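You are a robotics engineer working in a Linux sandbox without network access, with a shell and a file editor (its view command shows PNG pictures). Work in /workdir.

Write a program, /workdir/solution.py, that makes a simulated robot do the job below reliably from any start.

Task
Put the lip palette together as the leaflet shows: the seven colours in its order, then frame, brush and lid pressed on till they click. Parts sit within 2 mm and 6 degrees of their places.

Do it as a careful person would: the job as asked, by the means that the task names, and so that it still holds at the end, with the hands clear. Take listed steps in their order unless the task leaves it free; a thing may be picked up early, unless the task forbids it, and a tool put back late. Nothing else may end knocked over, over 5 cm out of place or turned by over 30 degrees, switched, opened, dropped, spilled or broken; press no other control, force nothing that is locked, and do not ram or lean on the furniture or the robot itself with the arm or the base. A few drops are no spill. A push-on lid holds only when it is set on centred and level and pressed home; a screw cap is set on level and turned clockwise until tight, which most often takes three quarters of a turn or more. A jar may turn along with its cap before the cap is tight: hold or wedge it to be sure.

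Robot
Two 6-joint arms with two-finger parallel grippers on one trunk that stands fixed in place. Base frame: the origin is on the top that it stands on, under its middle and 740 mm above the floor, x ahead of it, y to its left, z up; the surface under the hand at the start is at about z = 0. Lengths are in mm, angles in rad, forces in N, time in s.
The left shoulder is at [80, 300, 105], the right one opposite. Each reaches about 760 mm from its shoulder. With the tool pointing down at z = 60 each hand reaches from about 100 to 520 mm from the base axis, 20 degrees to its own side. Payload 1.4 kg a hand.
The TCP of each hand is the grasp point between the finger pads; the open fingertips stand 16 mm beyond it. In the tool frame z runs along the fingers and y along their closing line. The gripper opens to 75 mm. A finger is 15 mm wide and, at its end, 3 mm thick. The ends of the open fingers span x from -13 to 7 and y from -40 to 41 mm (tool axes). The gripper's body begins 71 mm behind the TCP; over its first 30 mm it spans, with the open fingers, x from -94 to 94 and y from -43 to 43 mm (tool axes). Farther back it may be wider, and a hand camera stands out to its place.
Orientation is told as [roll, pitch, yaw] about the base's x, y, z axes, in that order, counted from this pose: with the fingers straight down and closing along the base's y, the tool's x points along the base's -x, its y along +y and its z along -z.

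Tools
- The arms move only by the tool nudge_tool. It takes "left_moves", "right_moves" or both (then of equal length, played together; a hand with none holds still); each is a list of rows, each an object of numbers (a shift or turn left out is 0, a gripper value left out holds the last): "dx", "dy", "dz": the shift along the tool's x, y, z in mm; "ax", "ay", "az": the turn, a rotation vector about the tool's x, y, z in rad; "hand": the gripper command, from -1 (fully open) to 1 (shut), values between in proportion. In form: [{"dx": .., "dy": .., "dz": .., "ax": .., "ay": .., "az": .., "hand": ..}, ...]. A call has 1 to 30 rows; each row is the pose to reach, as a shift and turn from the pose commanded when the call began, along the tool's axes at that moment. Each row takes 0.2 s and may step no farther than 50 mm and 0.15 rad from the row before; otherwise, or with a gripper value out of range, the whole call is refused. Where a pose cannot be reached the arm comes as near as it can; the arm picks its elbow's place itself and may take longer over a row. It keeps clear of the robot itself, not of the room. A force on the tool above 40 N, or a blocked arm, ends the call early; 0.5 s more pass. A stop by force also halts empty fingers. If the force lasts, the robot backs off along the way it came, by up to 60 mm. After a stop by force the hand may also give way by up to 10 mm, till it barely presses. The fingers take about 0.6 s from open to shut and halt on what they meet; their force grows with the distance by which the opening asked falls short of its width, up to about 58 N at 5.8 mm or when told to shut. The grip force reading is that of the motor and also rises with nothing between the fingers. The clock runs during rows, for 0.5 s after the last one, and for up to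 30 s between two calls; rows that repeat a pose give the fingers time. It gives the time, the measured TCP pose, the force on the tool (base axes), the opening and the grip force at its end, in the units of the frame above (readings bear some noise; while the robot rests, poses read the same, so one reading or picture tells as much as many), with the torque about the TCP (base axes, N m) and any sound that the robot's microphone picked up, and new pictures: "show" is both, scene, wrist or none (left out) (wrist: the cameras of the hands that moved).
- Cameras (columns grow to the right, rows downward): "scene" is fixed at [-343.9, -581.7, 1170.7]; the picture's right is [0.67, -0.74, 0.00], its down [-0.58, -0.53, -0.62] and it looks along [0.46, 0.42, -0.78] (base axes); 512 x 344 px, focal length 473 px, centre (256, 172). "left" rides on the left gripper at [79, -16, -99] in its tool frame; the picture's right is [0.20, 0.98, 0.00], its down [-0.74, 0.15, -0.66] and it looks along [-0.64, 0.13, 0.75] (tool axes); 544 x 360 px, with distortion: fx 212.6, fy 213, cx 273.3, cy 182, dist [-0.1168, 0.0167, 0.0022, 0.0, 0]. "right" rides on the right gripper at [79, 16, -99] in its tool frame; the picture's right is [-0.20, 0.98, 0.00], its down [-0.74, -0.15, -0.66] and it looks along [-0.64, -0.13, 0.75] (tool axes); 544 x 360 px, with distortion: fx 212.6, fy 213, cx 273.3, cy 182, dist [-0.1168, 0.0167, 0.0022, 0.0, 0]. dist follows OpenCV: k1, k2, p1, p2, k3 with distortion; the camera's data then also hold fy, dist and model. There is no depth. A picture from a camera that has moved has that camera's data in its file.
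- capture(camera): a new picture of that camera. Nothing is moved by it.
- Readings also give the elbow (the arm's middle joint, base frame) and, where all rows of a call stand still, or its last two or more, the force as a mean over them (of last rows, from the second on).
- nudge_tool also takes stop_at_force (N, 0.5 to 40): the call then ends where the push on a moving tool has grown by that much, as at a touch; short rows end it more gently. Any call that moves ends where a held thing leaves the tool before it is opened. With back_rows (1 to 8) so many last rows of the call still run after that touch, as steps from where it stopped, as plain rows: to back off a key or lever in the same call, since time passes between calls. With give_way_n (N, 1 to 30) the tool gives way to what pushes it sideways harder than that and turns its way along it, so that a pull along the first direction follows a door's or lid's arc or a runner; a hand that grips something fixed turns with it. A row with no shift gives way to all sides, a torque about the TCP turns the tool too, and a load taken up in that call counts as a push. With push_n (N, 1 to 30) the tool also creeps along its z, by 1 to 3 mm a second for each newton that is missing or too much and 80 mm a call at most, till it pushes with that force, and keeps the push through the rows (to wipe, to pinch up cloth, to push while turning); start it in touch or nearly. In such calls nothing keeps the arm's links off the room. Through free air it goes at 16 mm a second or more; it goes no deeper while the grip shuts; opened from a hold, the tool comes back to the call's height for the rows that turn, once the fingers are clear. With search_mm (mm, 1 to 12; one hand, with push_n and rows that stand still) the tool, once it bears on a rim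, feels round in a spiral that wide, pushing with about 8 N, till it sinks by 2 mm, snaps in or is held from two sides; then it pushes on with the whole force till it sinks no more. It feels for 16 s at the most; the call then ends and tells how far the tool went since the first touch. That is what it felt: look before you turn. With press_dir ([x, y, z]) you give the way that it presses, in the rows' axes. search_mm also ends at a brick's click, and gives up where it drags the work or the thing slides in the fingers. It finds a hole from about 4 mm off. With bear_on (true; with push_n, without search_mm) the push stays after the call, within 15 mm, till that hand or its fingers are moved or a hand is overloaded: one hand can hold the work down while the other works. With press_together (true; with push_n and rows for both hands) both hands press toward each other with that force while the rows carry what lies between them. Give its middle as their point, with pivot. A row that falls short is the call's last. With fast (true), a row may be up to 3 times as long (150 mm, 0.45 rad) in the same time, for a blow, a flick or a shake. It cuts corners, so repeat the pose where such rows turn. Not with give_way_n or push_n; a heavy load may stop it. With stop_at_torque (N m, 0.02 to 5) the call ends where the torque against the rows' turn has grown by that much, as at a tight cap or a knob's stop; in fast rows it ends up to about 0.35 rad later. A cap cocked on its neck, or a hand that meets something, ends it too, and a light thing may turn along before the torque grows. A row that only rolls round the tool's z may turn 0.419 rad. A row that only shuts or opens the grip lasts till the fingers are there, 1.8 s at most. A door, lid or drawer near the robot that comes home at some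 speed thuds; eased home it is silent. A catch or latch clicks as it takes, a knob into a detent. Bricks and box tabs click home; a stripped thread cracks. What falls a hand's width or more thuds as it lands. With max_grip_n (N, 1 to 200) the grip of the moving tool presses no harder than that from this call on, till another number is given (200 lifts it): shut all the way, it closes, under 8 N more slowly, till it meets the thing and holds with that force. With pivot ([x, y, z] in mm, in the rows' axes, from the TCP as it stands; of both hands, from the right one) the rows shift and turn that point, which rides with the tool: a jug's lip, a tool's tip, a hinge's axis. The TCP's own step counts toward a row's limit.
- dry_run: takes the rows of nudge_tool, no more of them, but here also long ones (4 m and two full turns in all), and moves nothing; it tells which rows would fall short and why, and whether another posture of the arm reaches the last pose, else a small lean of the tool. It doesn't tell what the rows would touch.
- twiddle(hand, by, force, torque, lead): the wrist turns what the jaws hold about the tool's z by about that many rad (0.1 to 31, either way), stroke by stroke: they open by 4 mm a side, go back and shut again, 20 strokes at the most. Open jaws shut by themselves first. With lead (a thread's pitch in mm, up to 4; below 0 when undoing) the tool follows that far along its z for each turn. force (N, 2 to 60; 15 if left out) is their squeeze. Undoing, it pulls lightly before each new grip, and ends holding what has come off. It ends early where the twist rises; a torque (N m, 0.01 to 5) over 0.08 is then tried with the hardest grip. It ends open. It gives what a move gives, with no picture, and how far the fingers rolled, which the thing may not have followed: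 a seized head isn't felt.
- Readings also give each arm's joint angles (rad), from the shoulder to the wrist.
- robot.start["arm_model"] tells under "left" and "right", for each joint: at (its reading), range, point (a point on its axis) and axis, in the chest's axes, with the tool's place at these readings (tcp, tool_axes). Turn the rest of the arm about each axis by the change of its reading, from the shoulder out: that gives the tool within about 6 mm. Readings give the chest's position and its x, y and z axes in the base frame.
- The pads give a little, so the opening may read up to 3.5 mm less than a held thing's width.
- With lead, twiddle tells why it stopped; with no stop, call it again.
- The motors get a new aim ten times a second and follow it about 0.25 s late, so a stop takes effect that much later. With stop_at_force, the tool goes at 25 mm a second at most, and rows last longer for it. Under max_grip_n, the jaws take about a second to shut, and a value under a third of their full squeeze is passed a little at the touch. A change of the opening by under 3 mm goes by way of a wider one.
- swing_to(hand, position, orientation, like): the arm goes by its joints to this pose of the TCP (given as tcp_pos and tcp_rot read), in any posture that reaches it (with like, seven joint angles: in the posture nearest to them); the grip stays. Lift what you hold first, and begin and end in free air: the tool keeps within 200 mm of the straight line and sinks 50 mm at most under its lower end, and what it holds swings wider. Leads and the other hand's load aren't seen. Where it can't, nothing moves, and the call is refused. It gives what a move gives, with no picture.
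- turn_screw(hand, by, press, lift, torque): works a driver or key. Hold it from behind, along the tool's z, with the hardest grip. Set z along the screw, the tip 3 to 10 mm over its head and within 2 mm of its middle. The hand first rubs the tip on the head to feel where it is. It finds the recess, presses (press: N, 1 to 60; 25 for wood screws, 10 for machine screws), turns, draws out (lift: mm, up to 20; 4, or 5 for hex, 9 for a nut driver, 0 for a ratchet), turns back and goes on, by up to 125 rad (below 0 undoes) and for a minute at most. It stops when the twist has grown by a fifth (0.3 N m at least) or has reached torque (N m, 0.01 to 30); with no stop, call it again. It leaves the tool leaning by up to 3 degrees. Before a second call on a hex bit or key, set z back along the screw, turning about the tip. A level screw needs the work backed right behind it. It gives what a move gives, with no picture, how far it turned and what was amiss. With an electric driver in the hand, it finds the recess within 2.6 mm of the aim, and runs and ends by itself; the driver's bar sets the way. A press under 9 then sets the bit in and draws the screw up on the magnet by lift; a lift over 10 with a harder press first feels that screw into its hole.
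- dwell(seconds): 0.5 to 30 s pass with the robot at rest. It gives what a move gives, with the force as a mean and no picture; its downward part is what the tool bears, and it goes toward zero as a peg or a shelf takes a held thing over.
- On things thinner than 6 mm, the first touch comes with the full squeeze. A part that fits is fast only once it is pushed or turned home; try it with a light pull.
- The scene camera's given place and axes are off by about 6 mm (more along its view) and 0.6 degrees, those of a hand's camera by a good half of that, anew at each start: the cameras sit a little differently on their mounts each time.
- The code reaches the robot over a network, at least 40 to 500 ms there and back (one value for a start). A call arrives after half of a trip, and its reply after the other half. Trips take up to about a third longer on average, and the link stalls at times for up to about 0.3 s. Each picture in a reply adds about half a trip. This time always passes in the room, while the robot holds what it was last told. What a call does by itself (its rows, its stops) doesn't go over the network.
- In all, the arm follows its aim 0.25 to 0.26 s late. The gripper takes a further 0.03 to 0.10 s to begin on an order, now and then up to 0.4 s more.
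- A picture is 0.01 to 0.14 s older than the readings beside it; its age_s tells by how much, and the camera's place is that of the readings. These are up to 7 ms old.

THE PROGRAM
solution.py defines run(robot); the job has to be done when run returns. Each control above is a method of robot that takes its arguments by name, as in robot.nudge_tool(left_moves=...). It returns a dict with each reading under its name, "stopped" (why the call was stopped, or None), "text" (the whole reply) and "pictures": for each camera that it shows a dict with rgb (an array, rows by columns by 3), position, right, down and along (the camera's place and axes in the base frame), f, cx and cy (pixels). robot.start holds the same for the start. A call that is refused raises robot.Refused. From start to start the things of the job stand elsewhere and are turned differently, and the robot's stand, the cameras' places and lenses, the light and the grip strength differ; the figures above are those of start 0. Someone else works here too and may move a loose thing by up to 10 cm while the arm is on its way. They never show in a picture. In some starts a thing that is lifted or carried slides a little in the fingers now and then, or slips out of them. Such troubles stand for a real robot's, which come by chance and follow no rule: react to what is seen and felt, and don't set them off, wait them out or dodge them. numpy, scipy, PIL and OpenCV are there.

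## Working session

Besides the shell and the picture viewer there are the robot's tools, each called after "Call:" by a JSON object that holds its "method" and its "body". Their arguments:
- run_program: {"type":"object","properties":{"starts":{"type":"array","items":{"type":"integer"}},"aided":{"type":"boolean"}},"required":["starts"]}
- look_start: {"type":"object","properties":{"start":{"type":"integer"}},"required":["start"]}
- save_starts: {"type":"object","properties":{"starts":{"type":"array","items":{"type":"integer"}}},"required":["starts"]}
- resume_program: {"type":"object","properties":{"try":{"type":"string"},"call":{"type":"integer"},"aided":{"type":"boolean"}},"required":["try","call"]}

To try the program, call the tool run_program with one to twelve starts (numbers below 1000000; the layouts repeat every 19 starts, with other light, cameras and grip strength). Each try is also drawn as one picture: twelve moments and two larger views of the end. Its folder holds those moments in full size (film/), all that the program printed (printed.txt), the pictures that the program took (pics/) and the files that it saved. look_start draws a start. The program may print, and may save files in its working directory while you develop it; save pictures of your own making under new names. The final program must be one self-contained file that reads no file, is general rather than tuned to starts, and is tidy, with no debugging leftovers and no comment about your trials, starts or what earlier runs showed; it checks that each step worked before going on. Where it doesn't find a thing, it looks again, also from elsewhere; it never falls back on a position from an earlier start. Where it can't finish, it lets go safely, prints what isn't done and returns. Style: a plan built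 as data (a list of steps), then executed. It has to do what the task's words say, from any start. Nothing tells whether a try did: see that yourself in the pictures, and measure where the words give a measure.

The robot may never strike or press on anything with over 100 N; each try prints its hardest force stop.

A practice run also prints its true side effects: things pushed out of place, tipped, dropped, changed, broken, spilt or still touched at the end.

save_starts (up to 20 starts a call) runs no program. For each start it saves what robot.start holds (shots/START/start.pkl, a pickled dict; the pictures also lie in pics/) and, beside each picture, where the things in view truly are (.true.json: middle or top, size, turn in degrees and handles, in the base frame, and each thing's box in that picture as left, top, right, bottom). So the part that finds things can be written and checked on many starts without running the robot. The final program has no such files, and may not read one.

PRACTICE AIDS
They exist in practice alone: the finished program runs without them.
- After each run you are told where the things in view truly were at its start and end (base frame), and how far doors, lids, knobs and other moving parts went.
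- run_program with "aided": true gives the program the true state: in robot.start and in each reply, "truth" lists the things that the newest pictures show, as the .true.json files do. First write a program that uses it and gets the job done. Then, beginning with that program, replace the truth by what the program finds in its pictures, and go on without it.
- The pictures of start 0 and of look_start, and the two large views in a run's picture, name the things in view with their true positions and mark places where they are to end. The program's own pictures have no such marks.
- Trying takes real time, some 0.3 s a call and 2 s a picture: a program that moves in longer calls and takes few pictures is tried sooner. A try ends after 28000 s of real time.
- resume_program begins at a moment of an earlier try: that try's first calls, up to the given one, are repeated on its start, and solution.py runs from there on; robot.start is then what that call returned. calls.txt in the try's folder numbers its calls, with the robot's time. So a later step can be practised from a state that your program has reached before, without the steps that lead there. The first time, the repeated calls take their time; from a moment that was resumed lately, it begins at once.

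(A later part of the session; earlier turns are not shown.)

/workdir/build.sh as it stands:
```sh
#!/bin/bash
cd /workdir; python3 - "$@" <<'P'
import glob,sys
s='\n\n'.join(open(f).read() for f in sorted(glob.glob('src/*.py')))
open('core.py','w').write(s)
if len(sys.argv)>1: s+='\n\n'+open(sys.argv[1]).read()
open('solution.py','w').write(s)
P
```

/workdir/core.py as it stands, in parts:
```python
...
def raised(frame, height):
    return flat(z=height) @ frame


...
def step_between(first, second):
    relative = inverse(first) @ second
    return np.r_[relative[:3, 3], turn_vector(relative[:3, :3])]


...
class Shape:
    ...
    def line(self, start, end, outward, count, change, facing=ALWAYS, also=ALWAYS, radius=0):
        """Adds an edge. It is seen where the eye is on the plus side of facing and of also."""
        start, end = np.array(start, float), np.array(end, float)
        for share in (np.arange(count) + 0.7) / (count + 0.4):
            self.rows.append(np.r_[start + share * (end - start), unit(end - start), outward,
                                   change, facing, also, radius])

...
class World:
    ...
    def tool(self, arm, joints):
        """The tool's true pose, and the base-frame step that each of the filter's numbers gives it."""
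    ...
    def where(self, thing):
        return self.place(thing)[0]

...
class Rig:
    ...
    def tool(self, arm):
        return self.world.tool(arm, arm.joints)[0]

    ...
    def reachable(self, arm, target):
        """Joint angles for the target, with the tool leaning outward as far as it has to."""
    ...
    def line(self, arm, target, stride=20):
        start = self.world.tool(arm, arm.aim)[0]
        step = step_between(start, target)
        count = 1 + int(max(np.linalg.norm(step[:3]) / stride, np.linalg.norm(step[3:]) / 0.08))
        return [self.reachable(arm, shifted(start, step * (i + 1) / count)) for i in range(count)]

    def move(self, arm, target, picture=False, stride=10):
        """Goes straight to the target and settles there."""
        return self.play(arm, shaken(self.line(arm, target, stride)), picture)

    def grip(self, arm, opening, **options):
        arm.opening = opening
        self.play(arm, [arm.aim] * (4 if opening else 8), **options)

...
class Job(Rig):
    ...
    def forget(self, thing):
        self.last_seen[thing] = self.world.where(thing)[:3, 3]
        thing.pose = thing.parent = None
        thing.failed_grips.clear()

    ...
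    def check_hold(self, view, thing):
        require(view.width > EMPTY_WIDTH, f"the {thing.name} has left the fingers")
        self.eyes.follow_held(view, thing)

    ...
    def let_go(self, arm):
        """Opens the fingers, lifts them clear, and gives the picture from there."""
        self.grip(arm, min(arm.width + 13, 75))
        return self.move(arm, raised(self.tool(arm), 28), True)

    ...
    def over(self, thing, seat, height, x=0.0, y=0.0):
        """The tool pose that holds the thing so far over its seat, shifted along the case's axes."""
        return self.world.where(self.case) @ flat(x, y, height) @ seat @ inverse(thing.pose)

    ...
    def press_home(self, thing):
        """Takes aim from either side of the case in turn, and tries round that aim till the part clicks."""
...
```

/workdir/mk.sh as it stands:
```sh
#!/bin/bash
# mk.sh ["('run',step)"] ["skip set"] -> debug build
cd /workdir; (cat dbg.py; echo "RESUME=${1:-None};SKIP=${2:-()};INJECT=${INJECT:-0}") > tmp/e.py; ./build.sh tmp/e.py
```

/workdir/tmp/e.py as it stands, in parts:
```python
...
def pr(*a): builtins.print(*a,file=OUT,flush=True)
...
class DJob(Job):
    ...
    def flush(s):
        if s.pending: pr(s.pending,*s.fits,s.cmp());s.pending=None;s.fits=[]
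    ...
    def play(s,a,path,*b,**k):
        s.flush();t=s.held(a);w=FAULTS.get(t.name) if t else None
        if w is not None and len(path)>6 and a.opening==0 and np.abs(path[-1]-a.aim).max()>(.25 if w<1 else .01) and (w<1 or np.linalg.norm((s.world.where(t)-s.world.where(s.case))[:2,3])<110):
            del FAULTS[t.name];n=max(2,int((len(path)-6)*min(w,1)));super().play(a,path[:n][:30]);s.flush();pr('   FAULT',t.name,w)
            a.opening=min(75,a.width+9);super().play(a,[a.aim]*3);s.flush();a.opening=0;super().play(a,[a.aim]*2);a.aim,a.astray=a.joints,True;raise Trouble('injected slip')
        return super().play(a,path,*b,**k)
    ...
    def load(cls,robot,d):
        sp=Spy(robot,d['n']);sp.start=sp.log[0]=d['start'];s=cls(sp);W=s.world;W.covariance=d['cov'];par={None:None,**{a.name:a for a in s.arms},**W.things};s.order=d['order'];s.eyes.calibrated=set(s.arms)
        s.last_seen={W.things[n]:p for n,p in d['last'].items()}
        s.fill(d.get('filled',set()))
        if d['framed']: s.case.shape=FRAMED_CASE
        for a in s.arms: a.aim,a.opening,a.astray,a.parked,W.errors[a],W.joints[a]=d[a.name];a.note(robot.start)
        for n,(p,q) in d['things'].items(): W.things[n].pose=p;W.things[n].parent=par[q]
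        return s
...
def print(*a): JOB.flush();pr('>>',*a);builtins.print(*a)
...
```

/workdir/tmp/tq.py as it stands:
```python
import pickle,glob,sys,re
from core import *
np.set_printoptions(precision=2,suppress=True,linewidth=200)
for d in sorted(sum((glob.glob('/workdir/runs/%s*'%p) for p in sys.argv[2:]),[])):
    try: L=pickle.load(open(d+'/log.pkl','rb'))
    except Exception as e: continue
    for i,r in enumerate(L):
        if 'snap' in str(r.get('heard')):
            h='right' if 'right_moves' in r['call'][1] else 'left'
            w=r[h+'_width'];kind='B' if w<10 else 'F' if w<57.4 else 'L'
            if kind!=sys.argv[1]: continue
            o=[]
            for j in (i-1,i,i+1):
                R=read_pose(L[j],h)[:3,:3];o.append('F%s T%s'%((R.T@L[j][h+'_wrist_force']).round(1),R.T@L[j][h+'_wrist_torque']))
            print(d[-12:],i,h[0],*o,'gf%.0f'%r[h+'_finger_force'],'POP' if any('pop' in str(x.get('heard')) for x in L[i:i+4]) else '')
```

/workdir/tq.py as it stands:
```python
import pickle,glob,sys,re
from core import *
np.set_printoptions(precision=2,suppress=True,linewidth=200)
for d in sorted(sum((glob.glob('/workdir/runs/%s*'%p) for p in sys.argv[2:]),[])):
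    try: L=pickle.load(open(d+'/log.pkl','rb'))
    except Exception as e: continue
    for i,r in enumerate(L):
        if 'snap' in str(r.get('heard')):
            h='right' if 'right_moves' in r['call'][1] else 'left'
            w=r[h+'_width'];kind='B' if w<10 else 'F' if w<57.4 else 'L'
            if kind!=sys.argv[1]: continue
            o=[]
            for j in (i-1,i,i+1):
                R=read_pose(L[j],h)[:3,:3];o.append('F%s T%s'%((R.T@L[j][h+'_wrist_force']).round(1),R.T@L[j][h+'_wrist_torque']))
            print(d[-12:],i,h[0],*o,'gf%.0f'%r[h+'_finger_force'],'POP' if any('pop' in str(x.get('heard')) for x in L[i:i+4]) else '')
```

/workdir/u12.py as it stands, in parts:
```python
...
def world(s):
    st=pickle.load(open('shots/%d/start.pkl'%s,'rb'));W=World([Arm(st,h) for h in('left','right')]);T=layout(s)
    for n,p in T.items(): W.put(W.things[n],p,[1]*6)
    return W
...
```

```bash
cd /workdir && grep -h -B7 -A3 "pop" runs/028_start57/out.txt runs/028_start58/out.txt runs/028_start61/out.txt | cut -c1-260; cat src/30_arm.py
```

```text
279 r nuP [ 415.2 -103.6   42.7] Fz-2 w58  lid:0.83/70 cas:0.54/97 | T [420 -84  22] -96 t0 d [-2.5  1.4 -0.2] -0.4
   ALLOWS right [146.9 -88.6  55.6] lean 0.00 (0,) True
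281 r nuP [147.3 -90.3  60.3] Fz-0 w58  lid:0.66/69 SLID[-0.1 -0.1  1.1 -0.1  0.5  0.1] cas:0.56/122 | T [145 -73  40] -76 t0 inC [  3.  -66.7] dC [-0.6 -0.2  0.2] -0.3
282 r nuP [146.5 -89.8  53.1] Fz-1 w58  lid:0.59/70 ~lid:0.60/75/m26 cas:0.52/108 | T [143 -72  32] -75 t1 inC [  1.5 -68.4] dC [-0.6  0.6  1.5] -0.8
283 r nuP [211.9 -72.9  54.2] Fz0 w58  lid:0.81/72 | T [208 -54  33] -75 t1 inC [-0.2 -1. ] dC [0.8 1.  0.8] -1.2
284 r nu [212.1 -72.7  36.4] Fz2 w58  | T [209 -54  15] -75 t1 inC [0. 0.] dC [0.4 0.3 1. ] -1.1
285 r nu [211.3 -72.5  36. ] Fz5 w58  | T [209 -54  15] -75 t1 inC [0. 0.] dC [ 0.1 -0.3  0.6] -1.0
286 r nu [211.8 -72.2  34.3] Fz10 w58  heard: snap, pop | T [208 -54  15] -76 t1 inC [-0.2 -1. ]
287 r nu [211.5 -72.3  35. ] Fz1 w58  | T [208 -54  15] -76 t1 inC [-0.2 -1. ]
288 r nu [211.6 -72.   35. ] Fz1 w71  | T [209 -54  15] -76 t0 inC [0. 0.]
289 r nuP [211.5 -72.6  62. ] Fz1 w71  | T [209 -54  15] -76 t0 inC [0. 0.]
--
442 r nuP [319.1 -31.9  52.5] Fz0 w58  lid:0.62/65 cas:0.66/103 | T [326 -10  33] -104 t0 inC [  1.2 -66.7] dC [-0.9 -0.9 -0.5] -0.0
443 r nuP [384.5 -48.8  53.6] Fz-1 w58  lid:0.75/65 | T [391 -26  35] -104 t1 inC [1.  0.2] dC [-0.2 -0.2 -0.7] 0.0
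444 r nu [383.5 -47.8  34.3] Fz-0 w58  | T [391 -26  16] -104 t0 inC [0. 0.] dC [ 0.2 -0.9 -1. ] 0.1
445 r nu [384.5 -49.1  33.9] Fz2 w58  | T [391 -26  16] -104 t0 inC [0. 0.] dC [ 1.1  0.5 -1.4] -0.0
446 r nu [383.9 -48.6  33.8] Fz5 w58  | T [391 -26  15] -104 t1 inC [0. 0.] dC [ 0.6 -0.2 -0.3] 0.2
447 r nu [384.  -48.6  33.2] Fz6 w58  | T [391 -26  15] -104 t1 inC [0. 0.] dC [ 0.7 -0.  -0.9] 0.2
448 r nu [383.8 -47.7  31.9] Fz10 w58  heard: snap | T [391 -26  15] -104 t0 inC [0. 0.]
449 r nu [383.7 -47.9  32.6] Fz0 w58  heard: pop | T [391 -26  15] -104 t0 inC [0. 0.]
450 r nu [384.5 -47.1  32.6] Fz0 w71  | T [391 -26  15] -104 t0 inC [0. 0.]
451 r nuP [384.6 -47.9  60. ] Fz-2 w71  | T [391 -26  15] -104 t0 inC [0. 0.]
== step 13 ('withdraw',) after call 451 t2762 
--
220 l nu [297.2 275.3  35.3] Fz5 w7  | T [298 265  24] 90 t12 inC [  5. -17.] dC [-2.  -0.8 -1.2] -0.3
221 l nu [297.5 275.6  34.9] Fz11 w7  | T [298 265  24] 90 t12 inC [  5. -17.] dC [-2.4 -0.5 -1.6] -0.2
222 l nu [297.9 276.2  55.7] Fz-1 w7  | T [298 266  44] 90 t12 inC [  4. -17.] dC [-2.  -0.3 -0.8] 0.2
223 l nuP [297.4 277.4  61.5] Fz0 w7  bru:0.63/31 cas:0.49/133 | T [298 268  50] 90 t11 inC [  2. -17.] dC [-1.9 -0.6 -0.7] 0.1
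224 l nuP [296.9 277.5  46.7] Fz-1 w7  bru:0.51/32 cas:0.50/124 | T [297 267  35] 90 t11 inC [  3. -18.] dC [-2.4 -0.5 -1. ] -0.1
225 l nu [297.1 280.3  35.6] Fz0 w7  | T [297 269  24] 90 t11 inC [  1. -18.] dC [-3.1 -0.  -1. ] -0.0
226 l nu [296.8 279.6  35. ] Fz5 w7  heard: snap | T [297 270  24] 90 t12 inC [  0. -18.]
227 l nu [296.9 279.5  35.5] Fz1 w7  heard: pop | T [297 269  24] 90 t12 inC [  1. -18.]
228 l nu [296.2 279.7  35.7] Fz0 w20  | T [297 269  24] 90 t11 inC [  1. -18.]
229 l nuP [296.7 280.3  62.8] Fz2 w20  | T [297 269  24] 90 t11 inC [  1. -18.]
== step 12 ('press_on', 'lid') after call 229 t1562 
# ---------------------------------------------------------------- arms

JOINTS = [0, 1, 3, 4, 5, 6]


def read_pose(reading, name):
    rotation = Rotation.from_euler("xyz", reading[name + "_tcp_rot"]).as_matrix() @ TOOL_DOWN
    return pose(rotation, reading[name + "_tcp_pos"])


class Chain:
    """The kinematics of one arm as its motors tell them."""

    def __init__(self, start, name):
        model = start["arm_model"][name]
        chest = pose(np.array(start["chest axes"]).T, start["chest position"])
        self.name, self.side = name, 1 if name == "left" else -1
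        self.axes = unit(np.array(model["axis"])[JOINTS] @ chest[:3, :3].T)
        self.points = apply(chest, np.array(model["point"])[JOINTS])
        self.at, self.limits = np.array(model["at"])[JOINTS], np.array(model["range"])[JOINTS]
        axes = Rotation.from_matrix(np.array(model["tool_axes"]).T).as_matrix()
        self.tool = chest @ pose(axes, model["tcp"])
        picture = start["pictures"][name]
        axes = Rotation.from_matrix(np.array([picture[k] for k in ("right", "down", "along")]).T)
        self.mount = inverse(read_pose(start, name)) @ pose(axes.as_matrix(), picture["position"])
        self.camera_side = int(np.sign(self.mount[1, 3]))
        wrist = self.points[5] + self.axes[5] * (self.axes[5] @ (self.points[4] - self.points[5]))
        self.wrist = apply(inverse(self.tool), wrist)
        links = np.diff(np.r_[self.points[1:4], [wrist]], axis=0)
        radial = np.cross(self.axes[1], (0, 0, 1))
        self.links = links[:, 2] + 1j * (links @ radial)
        self.links *= np.exp(-1j * np.cumsum(self.at[1:4]))
        self.shoulder = self.points[1, 2] + 1j * ((self.points[1] - self.points[0]) @ radial)
        self.zero = np.zeros(6)
        self.zero = self.at - self.solve(self.tool)
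        self.limits[2, 0] = self.zero[2] - np.angle(self.links[1] / self.links[0]) + 0.1

    def forward(self, joints):
        """The tool's pose, and the base-frame step that a turn of each joint gives it."""
        frame, twists = np.eye(4), []
        for axis, point, angle in zip(self.axes, self.points, joints - self.at):
            now = frame[:3, :3] @ axis
            twists.append(np.r_[np.cross(apply(frame, point), now), now])
            rotation = turn(axis * angle)
            frame = frame @ pose(rotation, point - rotation @ point)
        return frame @ self.tool, np.array(twists).T

    def solve(self, frames):
        """Joint angles (elbow up) for one tool pose or many; NaN where the arm is too short."""
        x_axis, z_axis = frames[..., :3, 0], frames[..., :3, 2]
        wrist = frames[..., :3, :3] @ self.wrist + frames[..., :3, 3]
        away = wrist[..., :2] - self.points[0, :2]
        bearing = np.arctan2(away[..., 1], away[..., 0])
        normal = np.stack([-np.sin(bearing), np.cos(bearing), 0 * bearing], -1)
        swivel = unit(np.cross(z_axis, normal))
        pitch = np.pi + np.arctan2(-swivel[..., 2], (swivel[..., :2] * unit(away)).sum(-1))
        span = (wrist[..., 2] + 1j * np.linalg.norm(away, axis=-1) - self.shoulder
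                - self.links[2] * np.exp(1j * pitch))
        upper, fore = np.abs(self.links[:2])
        cosine = (np.abs(span) ** 2 - upper ** 2 - fore ** 2) / (2 * upper * fore)
        bend = np.arccos(np.where(np.abs(cosine) < 1, cosine, np.nan))
        shoulder = np.angle(span) - np.angle(upper + fore * np.exp(1j * bend)) - np.angle(self.links[0])
        elbow = bend - np.angle(self.links[1] / self.links[0])
        roll = np.arctan2((np.cross(swivel, -x_axis) * z_axis).sum(-1), -(swivel * x_axis).sum(-1))
        tilt = np.arccos(np.clip(-self.side * (z_axis * normal).sum(-1), -1, 1))
        return self.zero + np.stack([-self.side * bearing, shoulder, elbow, pitch - shoulder - elbow,
                                     tilt, -self.side * roll], -1)

    def slack(self, joints):
        """How far the joints are from the nearest end of their ranges; -1 where out of reach."""
        room = np.minimum(joints - self.limits[:, 0], self.limits[:, 1] - joints)
        return np.nan_to_num(room.min(-1), nan=-1.0)

    def read(self, reading):
        told = np.array(reading[self.name + "_joint angles"])[JOINTS]
        solved = self.solve(read_pose(reading, self.name))
        return (told + solved) / 2 if np.abs(told - solved).max() < 0.01 else told


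class Arm(Chain):
    """One arm with the joint angles that it was told to take and what it last read."""

    def __init__(self, start, name):
        super().__init__(start, name)
        self.aim, self.opening, self.astray, self.parked = self.read(start), 75.0, True, False
        self.note(start)

    def note(self, reading):
        self.joints, self.width = self.read(reading), reading[self.name + "_width"]
        self.force = np.array(reading[self.name + "_wrist_force"])

    def rows(self, path):
        told = self.forward(self.aim)[0]
        return [dict(zip(("dx", "dy", "dz", "ax", "ay", "az"),
                         step_between(told, self.forward(joints)[0]).tolist()),
                     hand=1 - self.opening / 37.5) for joints in path]
```

```bash
cd /workdir; sed -n '/^RESUME=/,$p' solution.py; tail -42 runs/033_start108/out.txt | cut -c1-220; grep -H "step 1[0-3]" runs/029_start10[0-4]/out.txt | cut -c1-100; cat runs/033_start108/printed.txt | tail
```

```text
start [201.8, -75.8, 32.1] [-0.4, -1.4, 12.5] 58.0 snap, pop None d18.0 {'frame': ([224.0, -82.0, 15.0], 1), 'brush': ([223.0, -100.0, 24.0], 11), 'lid': ([224.0, -82.0, 24.0], 1)}
relax [200.0, -78.7, 34.1] [-0.8, -0.3, -3.3] 58.0 None None d18.1 {'frame': ([223.0, -85.0, 16.0], 1), 'brush': ([221.0, -103.0, 25.0], 12), 'lid': ([223.0, -85.0, 24.0], 1)}
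lift [200.8, -77.5, 128.9] [0.2, -0.8, -6.2] 58.0 None None d18.1 {'frame': ([223.0, -84.0, 110.0], 2), 'brush': ([221.0, -102.0, 120.0], 13), 'lid': ([223.0, -84.0, 119.0], 2)}
pitch [206.8, -76.5, 126.0] [-0.9, -1.1, -6.0] 58.0 None None d18.1 {'frame': ([223.0, -81.0, 103.0], 18), 'brush': ([224.0, -99.0, 111.0], 22), 'lid': ([226.0, -81.0, 111.0], 18)}
lift [207.1, -76.2, 126.8] [-1.6, -0.8, -5.2] 58.0 None None d18.0 {'frame': ([223.0, -80.0, 104.0], 18), 'brush': ([225.0, -98.0, 112.0], 22), 'lid': ([226.0, -80.0, 112.0], 18)}
pitch [207.4, -75.9, 125.4] [-0.9, -0.1, -5.1] 58.0 None None d18.0 {'frame': ([223.0, -80.0, 102.0], 19), 'brush': ([225.0, -98.0, 110.0], 23), 'lid': ([226.0, -80.0, 110.0], 19)}
shake [204.7, -77.8, 124.6] [-3.2, -2.2, -6.0] 58.0 None None d30.1 {'frame': ([220.0, -82.0, 101.0], 20), 'brush': ([245.0, -101.0, 101.0], 22), 'lid': ([223.0, -82.0, 109.0], 20)}
shake [205.4, -76.8, 126.0] [-2.2, -1.0, -7.2] 58.0 None None d30.1 {'frame': ([221.0, -81.0, 102.0], 19), 'brush': ([246.0, -100.0, 102.0], 22), 'lid': ([224.0, -81.0, 110.0], 19)}
shake [209.2, -47.5, 124.1] [1.3, 1.3, -4.3] 58.0 None None d29.8 {'frame': ([226.0, -52.0, 100.0], 19), 'brush': ([250.0, -72.0, 101.0], 21), 'lid': ([229.0, -52.0, 108.0], 19)}
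pitch [202.9, -48.4, 125.9] [1.8, 1.5, -4.2] 58.0 None None d30.5 {'frame': ([225.0, -56.0, 108.0], 1), 'brush': ([248.0, -76.0, 117.0], 12), 'lid': ([225.0, -56.0, 116.0], 1)}
pitch [194.7, -51.1, 124.2] [1.1, -0.4, -5.3] 58.0 None None d22.2 {'frame': ([222.0, -60.0, 116.0], 27), 'brush': ([230.0, -77.0, 130.0], 30), 'lid': ([219.0, -59.0, 123.0], 27)}
roll [196.9, -43.1, 124.9] [0.3, -2.4, -5.3] 58.0 None None d22.6 {'frame': ([225.0, -55.0, 118.0], 32), 'brush': ([229.0, -70.0, 136.0], 39), 'lid': ([221.0, -52.0, 125.0], 32)}
shake [204.0, -14.9, 116.1] [-0.7, -2.3, -5.6] 58.0 None None d22.1 {'frame': ([232.0, -27.0, 109.0], 32), 'brush': ([237.0, -42.0, 127.0], 39), 'lid': ([229.0, -24.0, 117.0], 32)}
shake [203.2, -14.9, 117.2] [0.1, -3.6, -6.4] 58.0 None None d22.1 {'frame': ([232.0, -27.0, 110.0], 32), 'brush': ([236.0, -42.0, 128.0], 39), 'lid': ([228.0, -24.0, 118.0], 32)}
shake [201.4, -13.9, 116.0] [-1.3, -3.8, -7.7] 58.0 None None d22.1 {'frame': ([228.0, -25.0, 109.0], 32), 'brush': ([233.0, -40.0, 127.0], 38), 'lid': ([225.0, -22.0, 117.0], 32)}
roll [196.4, -38.5, 100.5] [-0.1, 0.1, -5.2] 58.0 None None d22.6 {'frame': ([221.0, -37.0, 91.0], 37), 'brush': ([234.0, -57.0, 96.0], 31), 'lid': ([218.0, -41.0, 97.0], 37)}
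roll [205.0, -24.4, 103.6] [-0.4, 0.1, -4.1] 58.0 None None d23.7 {'frame': ([228.0, -11.0, 104.0], 82), 'brush': ([247.0, -23.0, 94.0], 74), 'lid': ([227.0, -19.0, 106.0], 82)}
shake [204.1, -23.9, 101.1] [-1.2, 0.7, -2.7] 58.0 None None d23.7 {'frame': ([227.0, -10.0, 102.0], 82), 'brush': ([246.0, -22.0, 91.0], 73), 'lid': ([226.0, -18.0, 103.0], 82)}
shake [201.9, -24.1, 102.2] [-2.1, -2.7, -4.7] 58.0 None None d22.2 {'frame': ([225.0, -11.0, 103.0], 82), 'brush': ([244.0, -23.0, 93.0], 73), 'lid': ([225.0, -20.0, 104.0], 82)}
roll [197.3, -40.1, 99.2] [-1.2, -1.4, -5.5] 58.0 None None d23.4 {'frame': ([223.0, -39.0, 89.0], 37), 'brush': ([236.0, -60.0, 94.0], 32), 'lid': ([220.0, -43.0, 96.0], 37)}
runs/029_start100/out.txt:== step 10 ('press_on', 'frame') after call 119 t926 
runs/029_start100/out.txt:== step 11 ('press_on', 'brush') after call 132 t1000 
runs/029_start100/out.txt:== step 12 ('press_on', 'lid') after call 144 t1056 
runs/029_start100/out.txt:== step 13 ('withdraw',) after call 160 t1150 
runs/029_start101/out.txt:== step 10 ('press_on', 'frame') after call 124 t979 
runs/029_start101/out.txt:== step 11 ('press_on', 'brush') after call 143 t1074 
runs/029_start101/out.txt:== step 12 ('press_on', 'lid') after call 155 t1138 
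runs/029_start101/out.txt:== step 13 ('withdraw',) after call 187 t1326 
runs/029_start102/out.txt:== step 10 ('press_on', 'frame') after call 132 t1008 
runs/029_start102/out.txt:== step 11 ('press_on', 'brush') after call 148 t1090 
runs/029_start102/out.txt:== step 12 ('press_on', 'lid') after call 162 t1172 
runs/029_start102/out.txt:== step 13 ('withdraw',) after call 178 t1258 
runs/029_start103/out.txt:== step 10 ('press_on', 'frame') after call 134 t901 
runs/029_start103/out.txt:== step 11 ('press_on', 'brush') after call 150 t989 
runs/029_start103/out.txt:== step 12 ('press_on', 'lid') after call 166 t1058 
runs/029_start103/out.txt:== step 13 ('withdraw',) after call 185 t1153 
runs/029_start104/out.txt:== step 10 ('press_on', 'frame') after call 119 t879 
runs/029_start104/out.txt:== step 11 ('press_on', 'brush') after call 144 t971 
runs/029_start104/out.txt:== step 12 ('press_on', 'lid') after call 160 t1042 
runs/029_start104/out.txt:== step 13 ('withdraw',) after call 180 t1146 
```

```bash
cd /workdir && python3 tq.py L 025 026 029 | cut -c1-230; python3 - <<'P'
import pickle
L=pickle.load(open('/workdir/runs/029_start108/log.pkl','rb'))
for t in L[161]['truth']:
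    if 'pan' not in t['name'] and 'tray' not in t['name']: print(t)
print(L[161]['text'])
P
```

```text
/025_start26 186 r F[ 1.6  0.4 -7.1] T[-0.06 -0.12  0.01] F[  2.2  -0.4 -10.4] T[ 0.05 -0.21 -0.06] F[0.7 0.5 0.3] T[ 0.11  0.26 -0.05] gf33 
/025_start29 158 r F[-0.4 -1.  -6.3] T[-0.26  0.11  0.08] F[ 0.7 -0.9 -8.8] T[-0.37  0.06 -0.05] F[ 0.1 -0.3 -1.1] T[-0.08  0.03  0.01] gf34 
/025_start30 164 r F[-0.  -0.7 -6.7] T[-0.25  0.16 -0.01] F[ -2.4  -0.9 -10.8] T[-0.36  0.3  -0.01] F[ 3.5  0.9 -0.1] T[-0.12  0.22  0.  ] gf37 
/025_start32 158 r F[-0.4 -0.  -9.6] T[ 0.35 -0.12 -0.02] F[ -0.5  -0.9 -14.2] T[ 0.51 -0.07 -0.02] F[ 1.7 -1.3  0.1] T[ 0.1   0.06 -0.04] gf36 
/025_start34 175 r F[-2.1  0.3 -7.5] T[ 0.34  0.14 -0.01] F[ -0.8   0.5 -10.2] T[ 0.41 -0.06  0.07] F[-2.7  2.1 -1.1] T[ 0.13  0.16 -0.01] gf35 
/025_start36 187 l F[-1.   1.4 -9.6] T[-0.24 -0.31  0.1 ] F[ -0.2   1.9 -13.1] T[-0.46 -0.42  0.06] F[ 0.2 -0.6 -1.2] T[-0.19 -0.05  0.  ] gf34 
/025_start37 153 r F[ 0.6 -2.1 -9.8] T[-0.17 -0.27  0.06] F[  0.1  -0.7 -14.5] T[ 0.12 -0.34  0.06] F[-1.5  0.4 -1.4] T[ 0.17  0.2  -0.05] gf34 POP
/025_start54 226 l F[-1.6  1.1 -5.5] T[ 0.25  0.16 -0.03] F[ -1.9  -0.6 -10.4] T[0.22 0.1  0.03] F[-0.  -0.6 -0.6] T[ 0.17  0.22 -0.01] gf34 
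/026_start27 174 r F[-1.  -0.7 -7. ] T[-0.09  0.12  0.02] F[ -2.2   0.6 -10.4] T[ 0.27  0.39 -0.04] F[ 1.1 -0.6  0. ] T[0.05 0.23 0.  ] gf38 
/026_start28 173 r F[-0.1 -2.4 -7.1] T[-0.19 -0.22 -0.  ] F[ -1.3  -0.7 -10.1] T[ 0.48 -0.02 -0.11] F[-0.6  0.1 -1. ] T[ 0.12 -0.1  -0.01] gf35 
/026_start33 161 r F[ 1.  -2.9 -6.1] T[ 0.26  0.12 -0.05] F[-1.   1.4 -8.8] T[ 0.39  0.01 -0.04] F[-3.4  6.1 -1.1] T[0.18 0.03 0.  ] gf32 
/026_start36 153 l F[ 1.2 -0.8 -5.8] T[-0.31 -0.26 -0.02] F[ 0.7  1.2 -8.9] T[-0.36 -0.28 -0.01] F[ 0.4 -0.4 -1. ] T[-0.16 -0.08 -0.02] gf33 
029_start100 157 r F[ 0.7 -0.7 -4.6] T[-0.15  0.21  0.02] F[-0.5  0.4 -8.2] T[-0.32  0.19  0.01] F[ 0.8 -0.4 -0.1] T[-0.11  0.02 -0.01] gf34 
029_start101 184 r F[ -1.4   4.1 -12.5] T[ 0.36  0.07 -0.04] F[ -1.5  -0.8 -16.7] T[-0.49  0.19  0.07] F[ 1.2  0.9 -1.3] T[-0.1  -0.09 -0.  ] gf36 
029_start102 175 r F[-0.4 -1.7 -6.7] T[-0.29  0.11 -0.01] F[  1.1  -2.  -12.2] T[-0.25 -0.19 -0.02] F[ 2.3 -0.9  2.3] T[-0.08 -0.13 -0.03] gf32 
029_start103 182 r F[-0.5 -0.1 -8.2] T[ 0.06  0.12 -0.04] F[ -2.5   1.5 -11.9] T[ 0.32  0.36 -0.02] F[ 1.6 -1.   0.1] T[ 0.06  0.17 -0.07] gf37 
029_start104 177 r F[ 0.4 -2.3 -7.3] T[ 0.06 -0.19 -0.  ] F[ -1.   -1.6 -10.6] T[ 0.38 -0.15 -0.02] F[-0.6  0.1 -0.9] T[ 0.15 -0.19  0.01] gf34 
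029_start105 167 r F[-0.4 -1.3 -7. ] T[-0.31  0.18 -0.01] F[ 1.4 -0.6 -8.7] T[-0.36  0.08  0.02] F[0.7 0.2 0.4] T[-0.09  0.09 -0.01] gf34 POP
029_start106 167 r F[ 0.2  0.2 -4.4] T[-0.2   0.06  0.  ] F[ 0.3 -0.  -6.6] T[-0.27 -0.01  0.03] F[-0.7 -0.  -0.3] T[-0.13  0.09  0.05] gf37 
029_start107 190 r F[-1.3  1.4 -6.3] T[ 0.38  0.14 -0.02] F[-1.9  3.7 -8.6] T[ 0.48  0.15 -0.06] F[-1.3  1.7 -1.8] T[ 0.18  0.14 -0.02] gf36 
029_start108 161 r F[ -0.6   0.2 -10.1] T[ 0.34 -0.16 -0.03] F[ -0.1  -0.7 -13.6] T[ 0.47 -0.16 -0.03] F[-0.5 -0.5 -0.8] T[0.15 0.18 0.01] gf36 POP
029_start109 151 r F[-0.7 -0.8 -6.1] T[0.3  0.09 0.01] F[-1.8  0.5 -9.7] T[ 0.41  0.05 -0.04] F[ 0.5 -0.9 -0.1] T[0.11 0.15 0.01] gf33 
029_start110 179 r F[-2.4  1.5 -7.9] T[ 0.34  0.2  -0.07] F[-5.2  3.3 -9.5] T[ 0.41  0.27 -0.  ] F[-1.   1.2 -1. ] T[ 0.17  0.08 -0.04] gf36 
/029_start64 181 r F[  1.    0.5 -10.5] T[-0.02 -0.11 -0.01] F[  1.1  -0.5 -15.1] T[-0.01 -0.07 -0.01] F[ 0.2 -0.3 -0.4] T[-0.05  0.24  0.02] gf33 
{'name': 'palette case', 'centre': [224.0, -82.0, 5.0], 'size': [204.0, 58.0, 9.0], 'yaw': -5.0, 'tilt': 0, 'foot_top_z': [0.0, 9.0]}
{'name': 'palette frame', 'centre': [224.0, -83.0, 15.0], 'size': [204.0, 58.0, 20.0], 'yaw': -5.0, 'tilt': 1, 'foot_top_z': [5.0, 26.0]}
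{'name': 'lip brush', 'centre': [223.0, -101.0, 24.0], 'size': [150.0, 8.0, 8.0], 'yaw': -5.0, 'tilt': 11, 'foot_top_z': [19.0, 28.0]}
{'name': 'clear palette lid', 'centre': [224.0, -83.0, 24.0], 'size': [204.0, 58.0, 17.0], 'yaw': -5.0, 'tilt': 1, 'foot_top_z': [15.0, 32.0]}
{'name': 'palette leaflet', 'centre': [615.0, -129.0, 133.0], 'size': [420.0, 193.0, 265.0], 'yaw': -90.0, 'tilt': 0, 'foot_top_z': [0.0, 265.0]}
time: 631.5
left_tcp_pos: [209.2, 607.8, 135.7]
left_tcp_rot: [-0.051, -0.053, 1.632]
left_wrist_force: [-0.4, -0.4, 0.8]
left_wrist_torque: [-0.03, 0.0, -0.01]
left_width: 42.5
left_finger_force: 0.0
left_joint angles: [-1.185, 0.361, 0.0, 1.347, 1.363, 1.548, 0.445]
left_elbow: [102.4, 407.8, 354.7]
right_tcp_pos: [201.7, -75.6, 32.5]
right_tcp_rot: [0.023, -0.016, -0.056]
right_wrist_force: [-0.2, -1.0, 13.6]
right_wrist_torque: [-0.48, -0.13, 0.02]
right_width: 58.3
right_finger_force: 36.0
right_joint angles: [0.873, 0.108, 0.0, 2.086, 0.92, 1.569, 0.929]
right_elbow: [91.4, -261.9, 369.9]
right joints allow a turn about the tool's z of: [1.047, -3.142]
chest position: [-0.0, -0.0, 105.0]
chest axes: [[1.0, 0.0, 0.0001], [0.0, 1.0, -0.0001], [-0.0001, 0.0001, 1.0]]
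heard: snap, pop
```

```bash
cd /workdir && cat > tmp/exp2.py <<'E'
def TZ(s,tag=''):
    s.flush();t=s.robot.truth;r=s.robot.log[-1];a=s.a
    R=s.tool(a)[:3,:3];builtins.print(tag,s.tool(a)[:3,3],{n:(t[n]['centre'],t[n]['tilt']) for n in('case','frame','brush')},'F',a.force,r.get('heard'))
def exp(s,name):
    thing=s.things[name];s.press_home(thing);a=s.a=thing.parent;TZ(s,'snap')
    seat=min(COVER_SEATS[name],key=lambda q:np.linalg.norm(step_between(s.world.where(s.case)@q,s.world.where(thing))[3:]))
    def go(h,x=0,y=0,tag=''):
        s.play(a,s.line(a,s.over(thing,seat,h,x,y),1)+[s.reachable(a,s.over(thing,seat,h,x,y))]*2);TZ(s,'%s h%d x%d y%d'%(tag,h,x,y));return str(s.robot.log[-1].get('heard'))
    def repress():
        for d in (-2,-5,-8,-12,-16):
            if 'snap' in go(d,tag='re'): break
    for h in range(-2,24,2):
        if 'pop' in go(h): break
    repress()
    for x in range(3,24,3):
        if 'pop' in go(-4,x): break
    repress()
    for y in range(3,18,3):
        if 'pop' in go(-4,0,y): break
    repress()
    s.let_go(a);TZ(s)
DJob.press_on=exp
PLAN=PLAN[:12]
E
./mk.sh "('029_start108',11)" && cat tmp/exp2.py >> solution.py
```

```text
(no output)
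```

Call:
{"method": "resume_program", "body": {"try": "029_start108", "call": 134, "aided": true}}

```text
start 108: the program ran to its end; ended at 666 s after 52 calls; force stops 0; side effects: none; picture: runs/034_start108/film.png
truly, at the start (base frame, mm): palette case middle [224.0, -82.0, 5.0], turned -5.0 degrees; beige colour pan middle [428.0, 193.0, 12.0], turned 44.0 degrees; gold colour pan middle [253.0, 276.0, 7.0], turned -152.0 degrees; orange colour pan middle [189.0, 160.0, 7.0], turned 50.0 degrees; pink colour pan middle [286.0, 332.0, 7.0], turned -95.0 degrees; red colour pan middle [422.0, 133.0, 12.0], turned 78.0 degrees; purple colour pan middle [330.0, 217.0, 12.0], turned 95.0 degrees; brown colour pan middle [420.0, -226.0, 7.0], turned 5.0 degrees; palette frame middle [221.0, -196.0, 10.0], turned -163.0 degrees; lip brush middle [383.0, -406.0, 19.0], turned -84.0 degrees; clear palette lid middle [310.0, -413.0, 13.0], turned -84.0 degrees; cover tray middle [296.0, -415.0, 10.0], turned -84.0 degrees; refill tray middle [345.0, 135.0, 5.0], turned -90.0 degrees; palette leaflet middle [615.0, -129.0, 133.0], turned -90.0 degrees
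truly, at the end (base frame, mm): beige colour pan middle [143.0, -73.0, 12.0], turned -5.0 degrees; gold colour pan middle [170.0, -76.0, 12.0], turned 175.0 degrees; orange colour pan middle [197.0, -78.0, 12.0], turned -5.0 degrees; pink colour pan middle [224.0, -80.0, 12.0], turned 175.0 degrees; red colour pan middle [251.0, -82.0, 12.0], turned -5.0 degrees; purple colour pan middle [278.0, -85.0, 12.0], turned 175.0 degrees; palette frame middle [223.0, -86.0, 15.0], turned -5.0 degrees; lip brush middle [222.0, -104.0, 24.0], turned -5.0 degrees; clear palette lid middle [310.0, -413.0, 13.0], turned -84.0 degrees; refill tray middle [345.0, 135.0, 5.0], turned -90.0 degrees; cover tray middle [296.0, -415.0, 10.0], turned -84.0 degrees; palette leaflet middle [615.0, -129.0, 133.0], turned -90.0 degrees
{'case': ([223.0, -86.0, 5.0], 0), 'frame': ([223.0, -86.0, 15.0], 0), 'brush': ([222.0, -104.0, 24.0], 12)} F [2.6 0.4 5.4] None
re h-8 x0 y0 [ 222.1 -103.7   36.2] {'case': ([223.0, -86.0, 5.0], 0), 'frame': ([223.0, -86.0, 15.0], 0), 'brush': ([222.0, -104.0, 24.0], 12)} F [ 2.5 -1.   7.4] None
re h-12 x0 y0 [ 222.3 -103.4   35.9] {'case': ([223.0, -86.0, 5.0], 0), 'frame': ([223.0, -86.0, 15.0], 0), 'brush': ([222.0, -104.0, 24.0], 12)} F [ 1.8 -0.7 10.1] None
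re h-16 x0 y0 [ 221.9 -103.6   35.6] {'case': ([223.0, -86.0, 5.0], 0), 'frame': ([223.0, -86.0, 15.0], 0), 'brush': ([222.0, -104.0, 24.0], 12)} F [ 2.8 -0.2 13.5] None
 h-4 x0 y3 [ 222.  -102.9   36.3] {'case': ([223.0, -86.0, 5.0], 0), 'frame': ([223.0, -86.0, 15.0], 0), 'brush': ([222.0, -104.0, 24.0], 12)} F [ 1.4 -4.   2.9] None
 h-4 x0 y6 [ 222.  -102.8   36.3] {'case': ([223.0, -86.0, 5.0], 0), 'frame': ([223.0, -86.0, 15.0], 0), 'brush': ([222.0, -104.0, 24.0], 12)} F [ 0.3 -3.5  3.4] None
 h-4 x0 y9 [ 222.  -102.5   36.3] {'case': ([223.0, -86.0, 5.0], 0), 'frame': ([223.0, -86.0, 15.0], 0), 'brush': ([222.0, -104.0, 24.0], 12)} F [-0.6 -3.9  4.6] None
 h-4 x0 y12 [ 221.9 -102.1   36.2] {'case': ([223.0, -86.0, 5.0], 0), 'frame': ([223.0, -86.0, 15.0], 0), 'brush': ([222.0, -104.0, 24.0], 12)} F [ 1.8 -4.7  3.3] None
 h-4 x0 y15 [ 221.9 -102.    35.8] {'case': ([223.0, -86.0, 5.0], 0), 'frame': ([223.0, -86.0, 15.0], 0), 'brush': ([222.0, -104.0, 24.0], 12)} F [ 0.1 -4.5  4. ] None
re h-2 x0 y0 [ 222.8 -103.7   36.3] {'case': ([223.0, -86.0, 5.0], 0), 'frame': ([223.0, -86.0, 15.0], 0), 'brush': ([222.0, -104.0, 24.0], 12)} F [0.2 1.2 3.6] None
re h-5 x0 y0 [ 222.8 -103.7   36. ] {'case': ([223.0, -86.0, 5.0], 0), 'frame': ([223.0, -86.0, 15.0], 0), 'brush': ([222.0, -104.0, 24.0], 12)} F [0.5 0.7 5.4] None
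re h-8 x0 y0 [ 223.  -103.9   36. ] {'case': ([223.0, -86.0, 5.0], 0), 'frame': ([223.0, -86.0, 15.0], 0), 'brush': ([222.0, -104.0, 24.0], 12)} F [1.7 1.1 8.4] None
re h-12 x0 y0 [ 222.6 -103.7   35.6] {'case': ([223.0, -86.0, 5.0], 0), 'frame': ([223.0, -86.0, 15.0], 0), 'brush': ([222.0, -104.0, 24.0], 12)} F [ 0.6  0.  10.8] None
re h-16 x0 y0 [ 222.3 -103.6   35.4] {'case': ([223.0, -86.0, 5.0], 0), 'frame': ([223.0, -86.0, 15.0], 0), 'brush': ([222.0, -104.0, 24.0], 12)} F [ 0.5 -0.2 13.4] None
 [ 223.1 -104.7   63.6] {'case': ([223.0, -86.0, 5.0], 0), 'frame': ([223.0, -86.0, 15.0], 0), 'brush': ([222.0, -104.0, 24.0], 11)} F [ 1.6  2.1 -0.1] None
The palette is put together.
```

```bash
cd /workdir && cat runs/034_start108/printed.txt | sed -e "s/'case'://; s/'frame'://; s/'brush'://; s/\.0//g" | head -34 | cut -c1-170
```

```text
snap [ 222.6 -100.1   36.9] { ([224, -82, 5], 0),  ([224, -82, 15], 0),  ([223, -100, 24], 12)} F [0.7 0.  2.8] snap
 h-2 x0 y0 [ 222.6 -100.1   36.9] { ([224, -82, 5], 0),  ([224, -82, 15], 0),  ([223, -100, 24], 12)} F [ 0.  -0.5  3.1] None
 h0 x0 y0 [ 222.9 -100.3   36.9] { ([224, -82, 5], 0),  ([224, -82, 15], 0),  ([223, -100, 24], 12)} F [ 0.5 -0.2  1. ] None
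 h2 x0 y0 [ 222.9 -100.5   37. ] { ([224, -82, 5], 0),  ([224, -82, 15], 0),  ([223, -100, 24], 12)} F [ 0.1  0.  -0.1] None
 h4 x0 y0 [ 222.8 -100.5   37.2] { ([224, -82, 5], 0),  ([224, -82, 15], 0),  ([223, -100, 24], 12)} F [ 0.9 -0.8 -2.3] None
 h6 x0 y0 [ 222.5 -100.7   37.5] { ([224, -82, 5], 0),  ([224, -82, 15], 0),  ([223, -100, 24], 12)} F [ 0.3  0.  -3. ] None
 h8 x0 y0 [ 222.3 -101.3   37.6] { ([224, -83, 5], 0),  ([224, -83, 15], 0),  ([223, -101, 24], 12)} F [-1.  -1.2 -4.2] None
 h10 x0 y0 [ 221.6 -103.3   38.6] { ([223, -85, 5], 1),  ([223, -85, 16], 1),  ([222, -103, 25], 13)} F [-0.2 -0.4 -5.4] None
 h12 x0 y0 [ 221.5 -103.3   40. ] { ([223, -86, 7], 1),  ([223, -85, 17], 1),  ([222, -103, 27], 13)} F [-0.7 -1.1 -4.9] None
 h14 x0 y0 [ 221.  -103.8   41.2] { ([222, -86, 8], 2),  ([223, -86, 18], 2),  ([221, -104, 28], 13)} F [ 0.1  0.  -5.9] None
 h16 x0 y0 [ 221.4 -104.    42.9] { ([223, -86, 9], 2),  ([223, -86, 20], 2),  ([221, -104, 30], 13)} F [-0.2  0.5 -5.3] None
 h18 x0 y0 [ 221.1 -104.    44.9] { ([223, -86, 11], 2),  ([223, -86, 22], 2),  ([221, -104, 32], 13)} F [ 0.2 -0.4 -5.8] None
 h20 x0 y0 [ 221.5 -104.1   45.8] { ([223, -86, 12], 2),  ([223, -86, 23], 2),  ([221, -104, 33], 14)} F [ 0.3 -0.3 -5.4] None
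 h22 x0 y0 [ 221.5 -104.    47.4] { ([223, -86, 14], 2),  ([223, -86, 24], 2),  ([221, -104, 34], 14)} F [-0.3  0.1 -5.6] None
re h-2 x0 y0 [ 222.1 -104.1   36.9] { ([223, -86, 5], 0),  ([223, -86, 15], 0),  ([221, -104, 24], 12)} F [ 1.5 -0.1  3.2] None
re h-5 x0 y0 [ 222.1 -104.    36.7] { ([223, -86, 5], 0),  ([223, -86, 15], 0),  ([221, -104, 24], 12)} F [ 1.  -0.3  5.8] None
re h-8 x0 y0 [ 221.7 -103.8   36.1] { ([223, -86, 5], 0),  ([223, -86, 15], 0),  ([221, -104, 24], 12)} F [ 1.6 -0.8  7.3] None
re h-12 x0 y0 [ 221.9 -103.8   35.9] { ([223, -86, 5], 0),  ([223, -86, 15], 0),  ([221, -104, 24], 12)} F [ 1.6 -0.5 10.5] None
re h-16 x0 y0 [ 221.7 -103.8   35.6] { ([223, -86, 5], 0),  ([223, -86, 15], 0),  ([221, -104, 24], 12)} F [-0.1 -0.7 14.1] None
 h-4 x3 y0 [ 222.7 -104.5   36.2] { ([223, -86, 5], 0),  ([223, -86, 15], 0),  ([222, -104, 24], 12)} F [-2.7 -0.5  3.6] None
 h-4 x6 y0 [ 223.2 -104.6   36.3] { ([223, -86, 5], 0),  ([223, -86, 15], 0),  ([222, -104, 24], 12)} F [-1.9 -1.5  5.4] None
 h-4 x9 y0 [ 223.4 -104.6   36.4] { ([223, -86, 5], 0),  ([223, -86, 15], 0),  ([222, -104, 24], 12)} F [-3.8 -0.8  3.3] None
 h-4 x12 y0 [ 223.6 -105.    36.4] { ([223, -86, 5], 0),  ([223, -86, 15], 0),  ([222, -104, 24], 12)} F [-3.3 -0.4  4.1] None
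 h-4 x15 y0 [ 224.1 -105.3   36.3] { ([223, -86, 5], 0),  ([223, -86, 15], 0),  ([222, -104, 24], 12)} F [-3.9 -0.2  3.5] None
 h-4 x18 y0 [ 224.4 -105.6   36.4] { ([223, -86, 5], 0),  ([223, -86, 15], 0),  ([222, -104, 24], 12)} F [-4.4  0.   2.8] None
 h-4 x21 y0 [ 225.  -105.3   36.7] { ([223, -86, 5], 0),  ([223, -86, 15], 0),  ([222, -104, 24], 12)} F [-6.1 -0.3  2.5] None
re h-2 x0 y0 [ 222.2 -103.6   36.6] { ([224, -86, 5], 0),  ([223, -86, 15], 0),  ([222, -104, 24], 12)} F [2.2 0.2 2.6] None
re h-5 x0 y0 [ 222.3 -103.4   36.5] { ([223, -86, 5], 0),  ([223, -86, 15], 0),  ([222, -104, 24], 12)} F [2.6 0.4 5.4] None
re h-8 x0 y0 [ 222.1 -103.7   36.2] { ([223, -86, 5], 0),  ([223, -86, 15], 0),  ([222, -104, 24], 12)} F [ 2.5 -1.   7.4] None
re h-12 x0 y0 [ 222.3 -103.4   35.9] { ([223, -86, 5], 0),  ([223, -86, 15], 0),  ([222, -104, 24], 12)} F [ 1.8 -0.7 10.1] None
re h-16 x0 y0 [ 221.9 -103.6   35.6] { ([223, -86, 5], 0),  ([223, -86, 15], 0),  ([222, -104, 24], 12)} F [ 2.8 -0.2 13.5] None
 h-4 x0 y3 [ 222.  -102.9   36.3] { ([223, -86, 5], 0),  ([223, -86, 15], 0),  ([222, -104, 24], 12)} F [ 1.4 -4.   2.9] None
 h-4 x0 y6 [ 222.  -102.8   36.3] { ([223, -86, 5], 0),  ([223, -86, 15], 0),  ([222, -104, 24], 12)} F [ 0.3 -3.5  3.4] None
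 h-4 x0 y9 [ 222.  -102.5   36.3] { ([223, -86, 5], 0),  ([223, -86, 15], 0),  ([222, -104, 24], 12)} F [-0.6 -3.9  4.6] None
```

```bash
cd /workdir; cat > tmp/exp3.py <<'E'
def TZ(s,tag=''):
    s.flush();t=s.robot.truth;r=s.robot.log[-1];a=s.a
    pr('      ',tag,{n[0]:(t[n]['foot_top_z'],t[n]['tilt']) for n in('case','frame','brush','lid')},'F',a.force)
def press(s,thing,seat,height,x,y):
    if thing.name!='lid': return Job.press(s,thing,seat,height,x,y)
    a=s.a=thing.parent
    s.check_hold(s.move(a,s.over(thing,seat,height,x,y),True),thing)
    s.move(a,s.over(thing,seat,-2,x,y),stride=3);TZ(s,'down')
    if 'lid' in s.clicked: return True
    here=s.tool(a)
    s.grip(a,min(a.width+13,75));TZ(s,'open');s.move(a,raised(here,24));s.grip(a,0);f0=a.force[2]
    for depth in (0,5,10,15,20,26,32,40,48):
        s.play(a,s.line(a,raised(here,13-depth),1.5));TZ(s,'d%d'%depth)
        if 'lid' in s.clicked or a.force[2]-f0>22: break
    s.move(a,raised(here,30));TZ(s,'up');s.robot.dwell(seconds=5);pr(s.robot.log[-1].get('heard'))
    s.forget(thing)
    return True
DJob.press=press
E
./mk.sh "('029_start108',12)" && cat tmp/exp3.py >> solution.py
```

```text
(no output)
```

Call:
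{"method": "resume_program", "body": {"try": "029_start108", "call": 147, "aided": true}}

```text
start 108: the program ran to its end; ended at 655 s after 22 calls; force stops 0; side effects: none; picture: runs/035_start108/film.png
truly, at the start (base frame, mm): palette case middle [224.0, -82.0, 5.0], turned -5.0 degrees; beige colour pan middle [428.0, 193.0, 12.0], turned 44.0 degrees; gold colour pan middle [253.0, 276.0, 7.0], turned -152.0 degrees; orange colour pan middle [189.0, 160.0, 7.0], turned 50.0 degrees; pink colour pan middle [286.0, 332.0, 7.0], turned -95.0 degrees; red colour pan middle [422.0, 133.0, 12.0], turned 78.0 degrees; purple colour pan middle [330.0, 217.0, 12.0], turned 95.0 degrees; brown colour pan middle [420.0, -226.0, 7.0], turned 5.0 degrees; palette frame middle [221.0, -196.0, 10.0], turned -163.0 degrees; lip brush middle [383.0, -406.0, 19.0], turned -84.0 degrees; clear palette lid middle [310.0, -413.0, 13.0], turned -84.0 degrees; cover tray middle [296.0, -415.0, 10.0], turned -84.0 degrees; refill tray middle [345.0, 135.0, 5.0], turned -90.0 degrees; palette leaflet middle [615.0, -129.0, 133.0], turned -90.0 degrees
truly, at the end (base frame, mm): beige colour pan middle [144.0, -70.0, 12.0], turned -5.0 degrees; gold colour pan middle [171.0, -72.0, 12.0], turned 175.0 degrees; orange colour pan middle [198.0, -74.0, 12.0], turned -5.0 degrees; pink colour pan middle [224.0, -77.0, 12.0], turned 175.0 degrees; red colour pan middle [252.0, -79.0, 12.0], turned -5.0 degrees; purple colour pan middle [279.0, -82.0, 12.0], turned 175.0 degrees; brown colour pan middle [305.0, -84.0, 12.0], turned -5.0 degrees; palette frame middle [224.0, -82.0, 15.0], turned -5.0 degrees; lip brush middle [222.0, -100.0,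 24.0], turned -5.0 degrees; clear palette lid middle [224.0, -82.0, 24.0], turned -5.0 degrees; cover tray middle [296.0, -415.0, 10.0], turned -84.0 degrees
The palette is put together.
```

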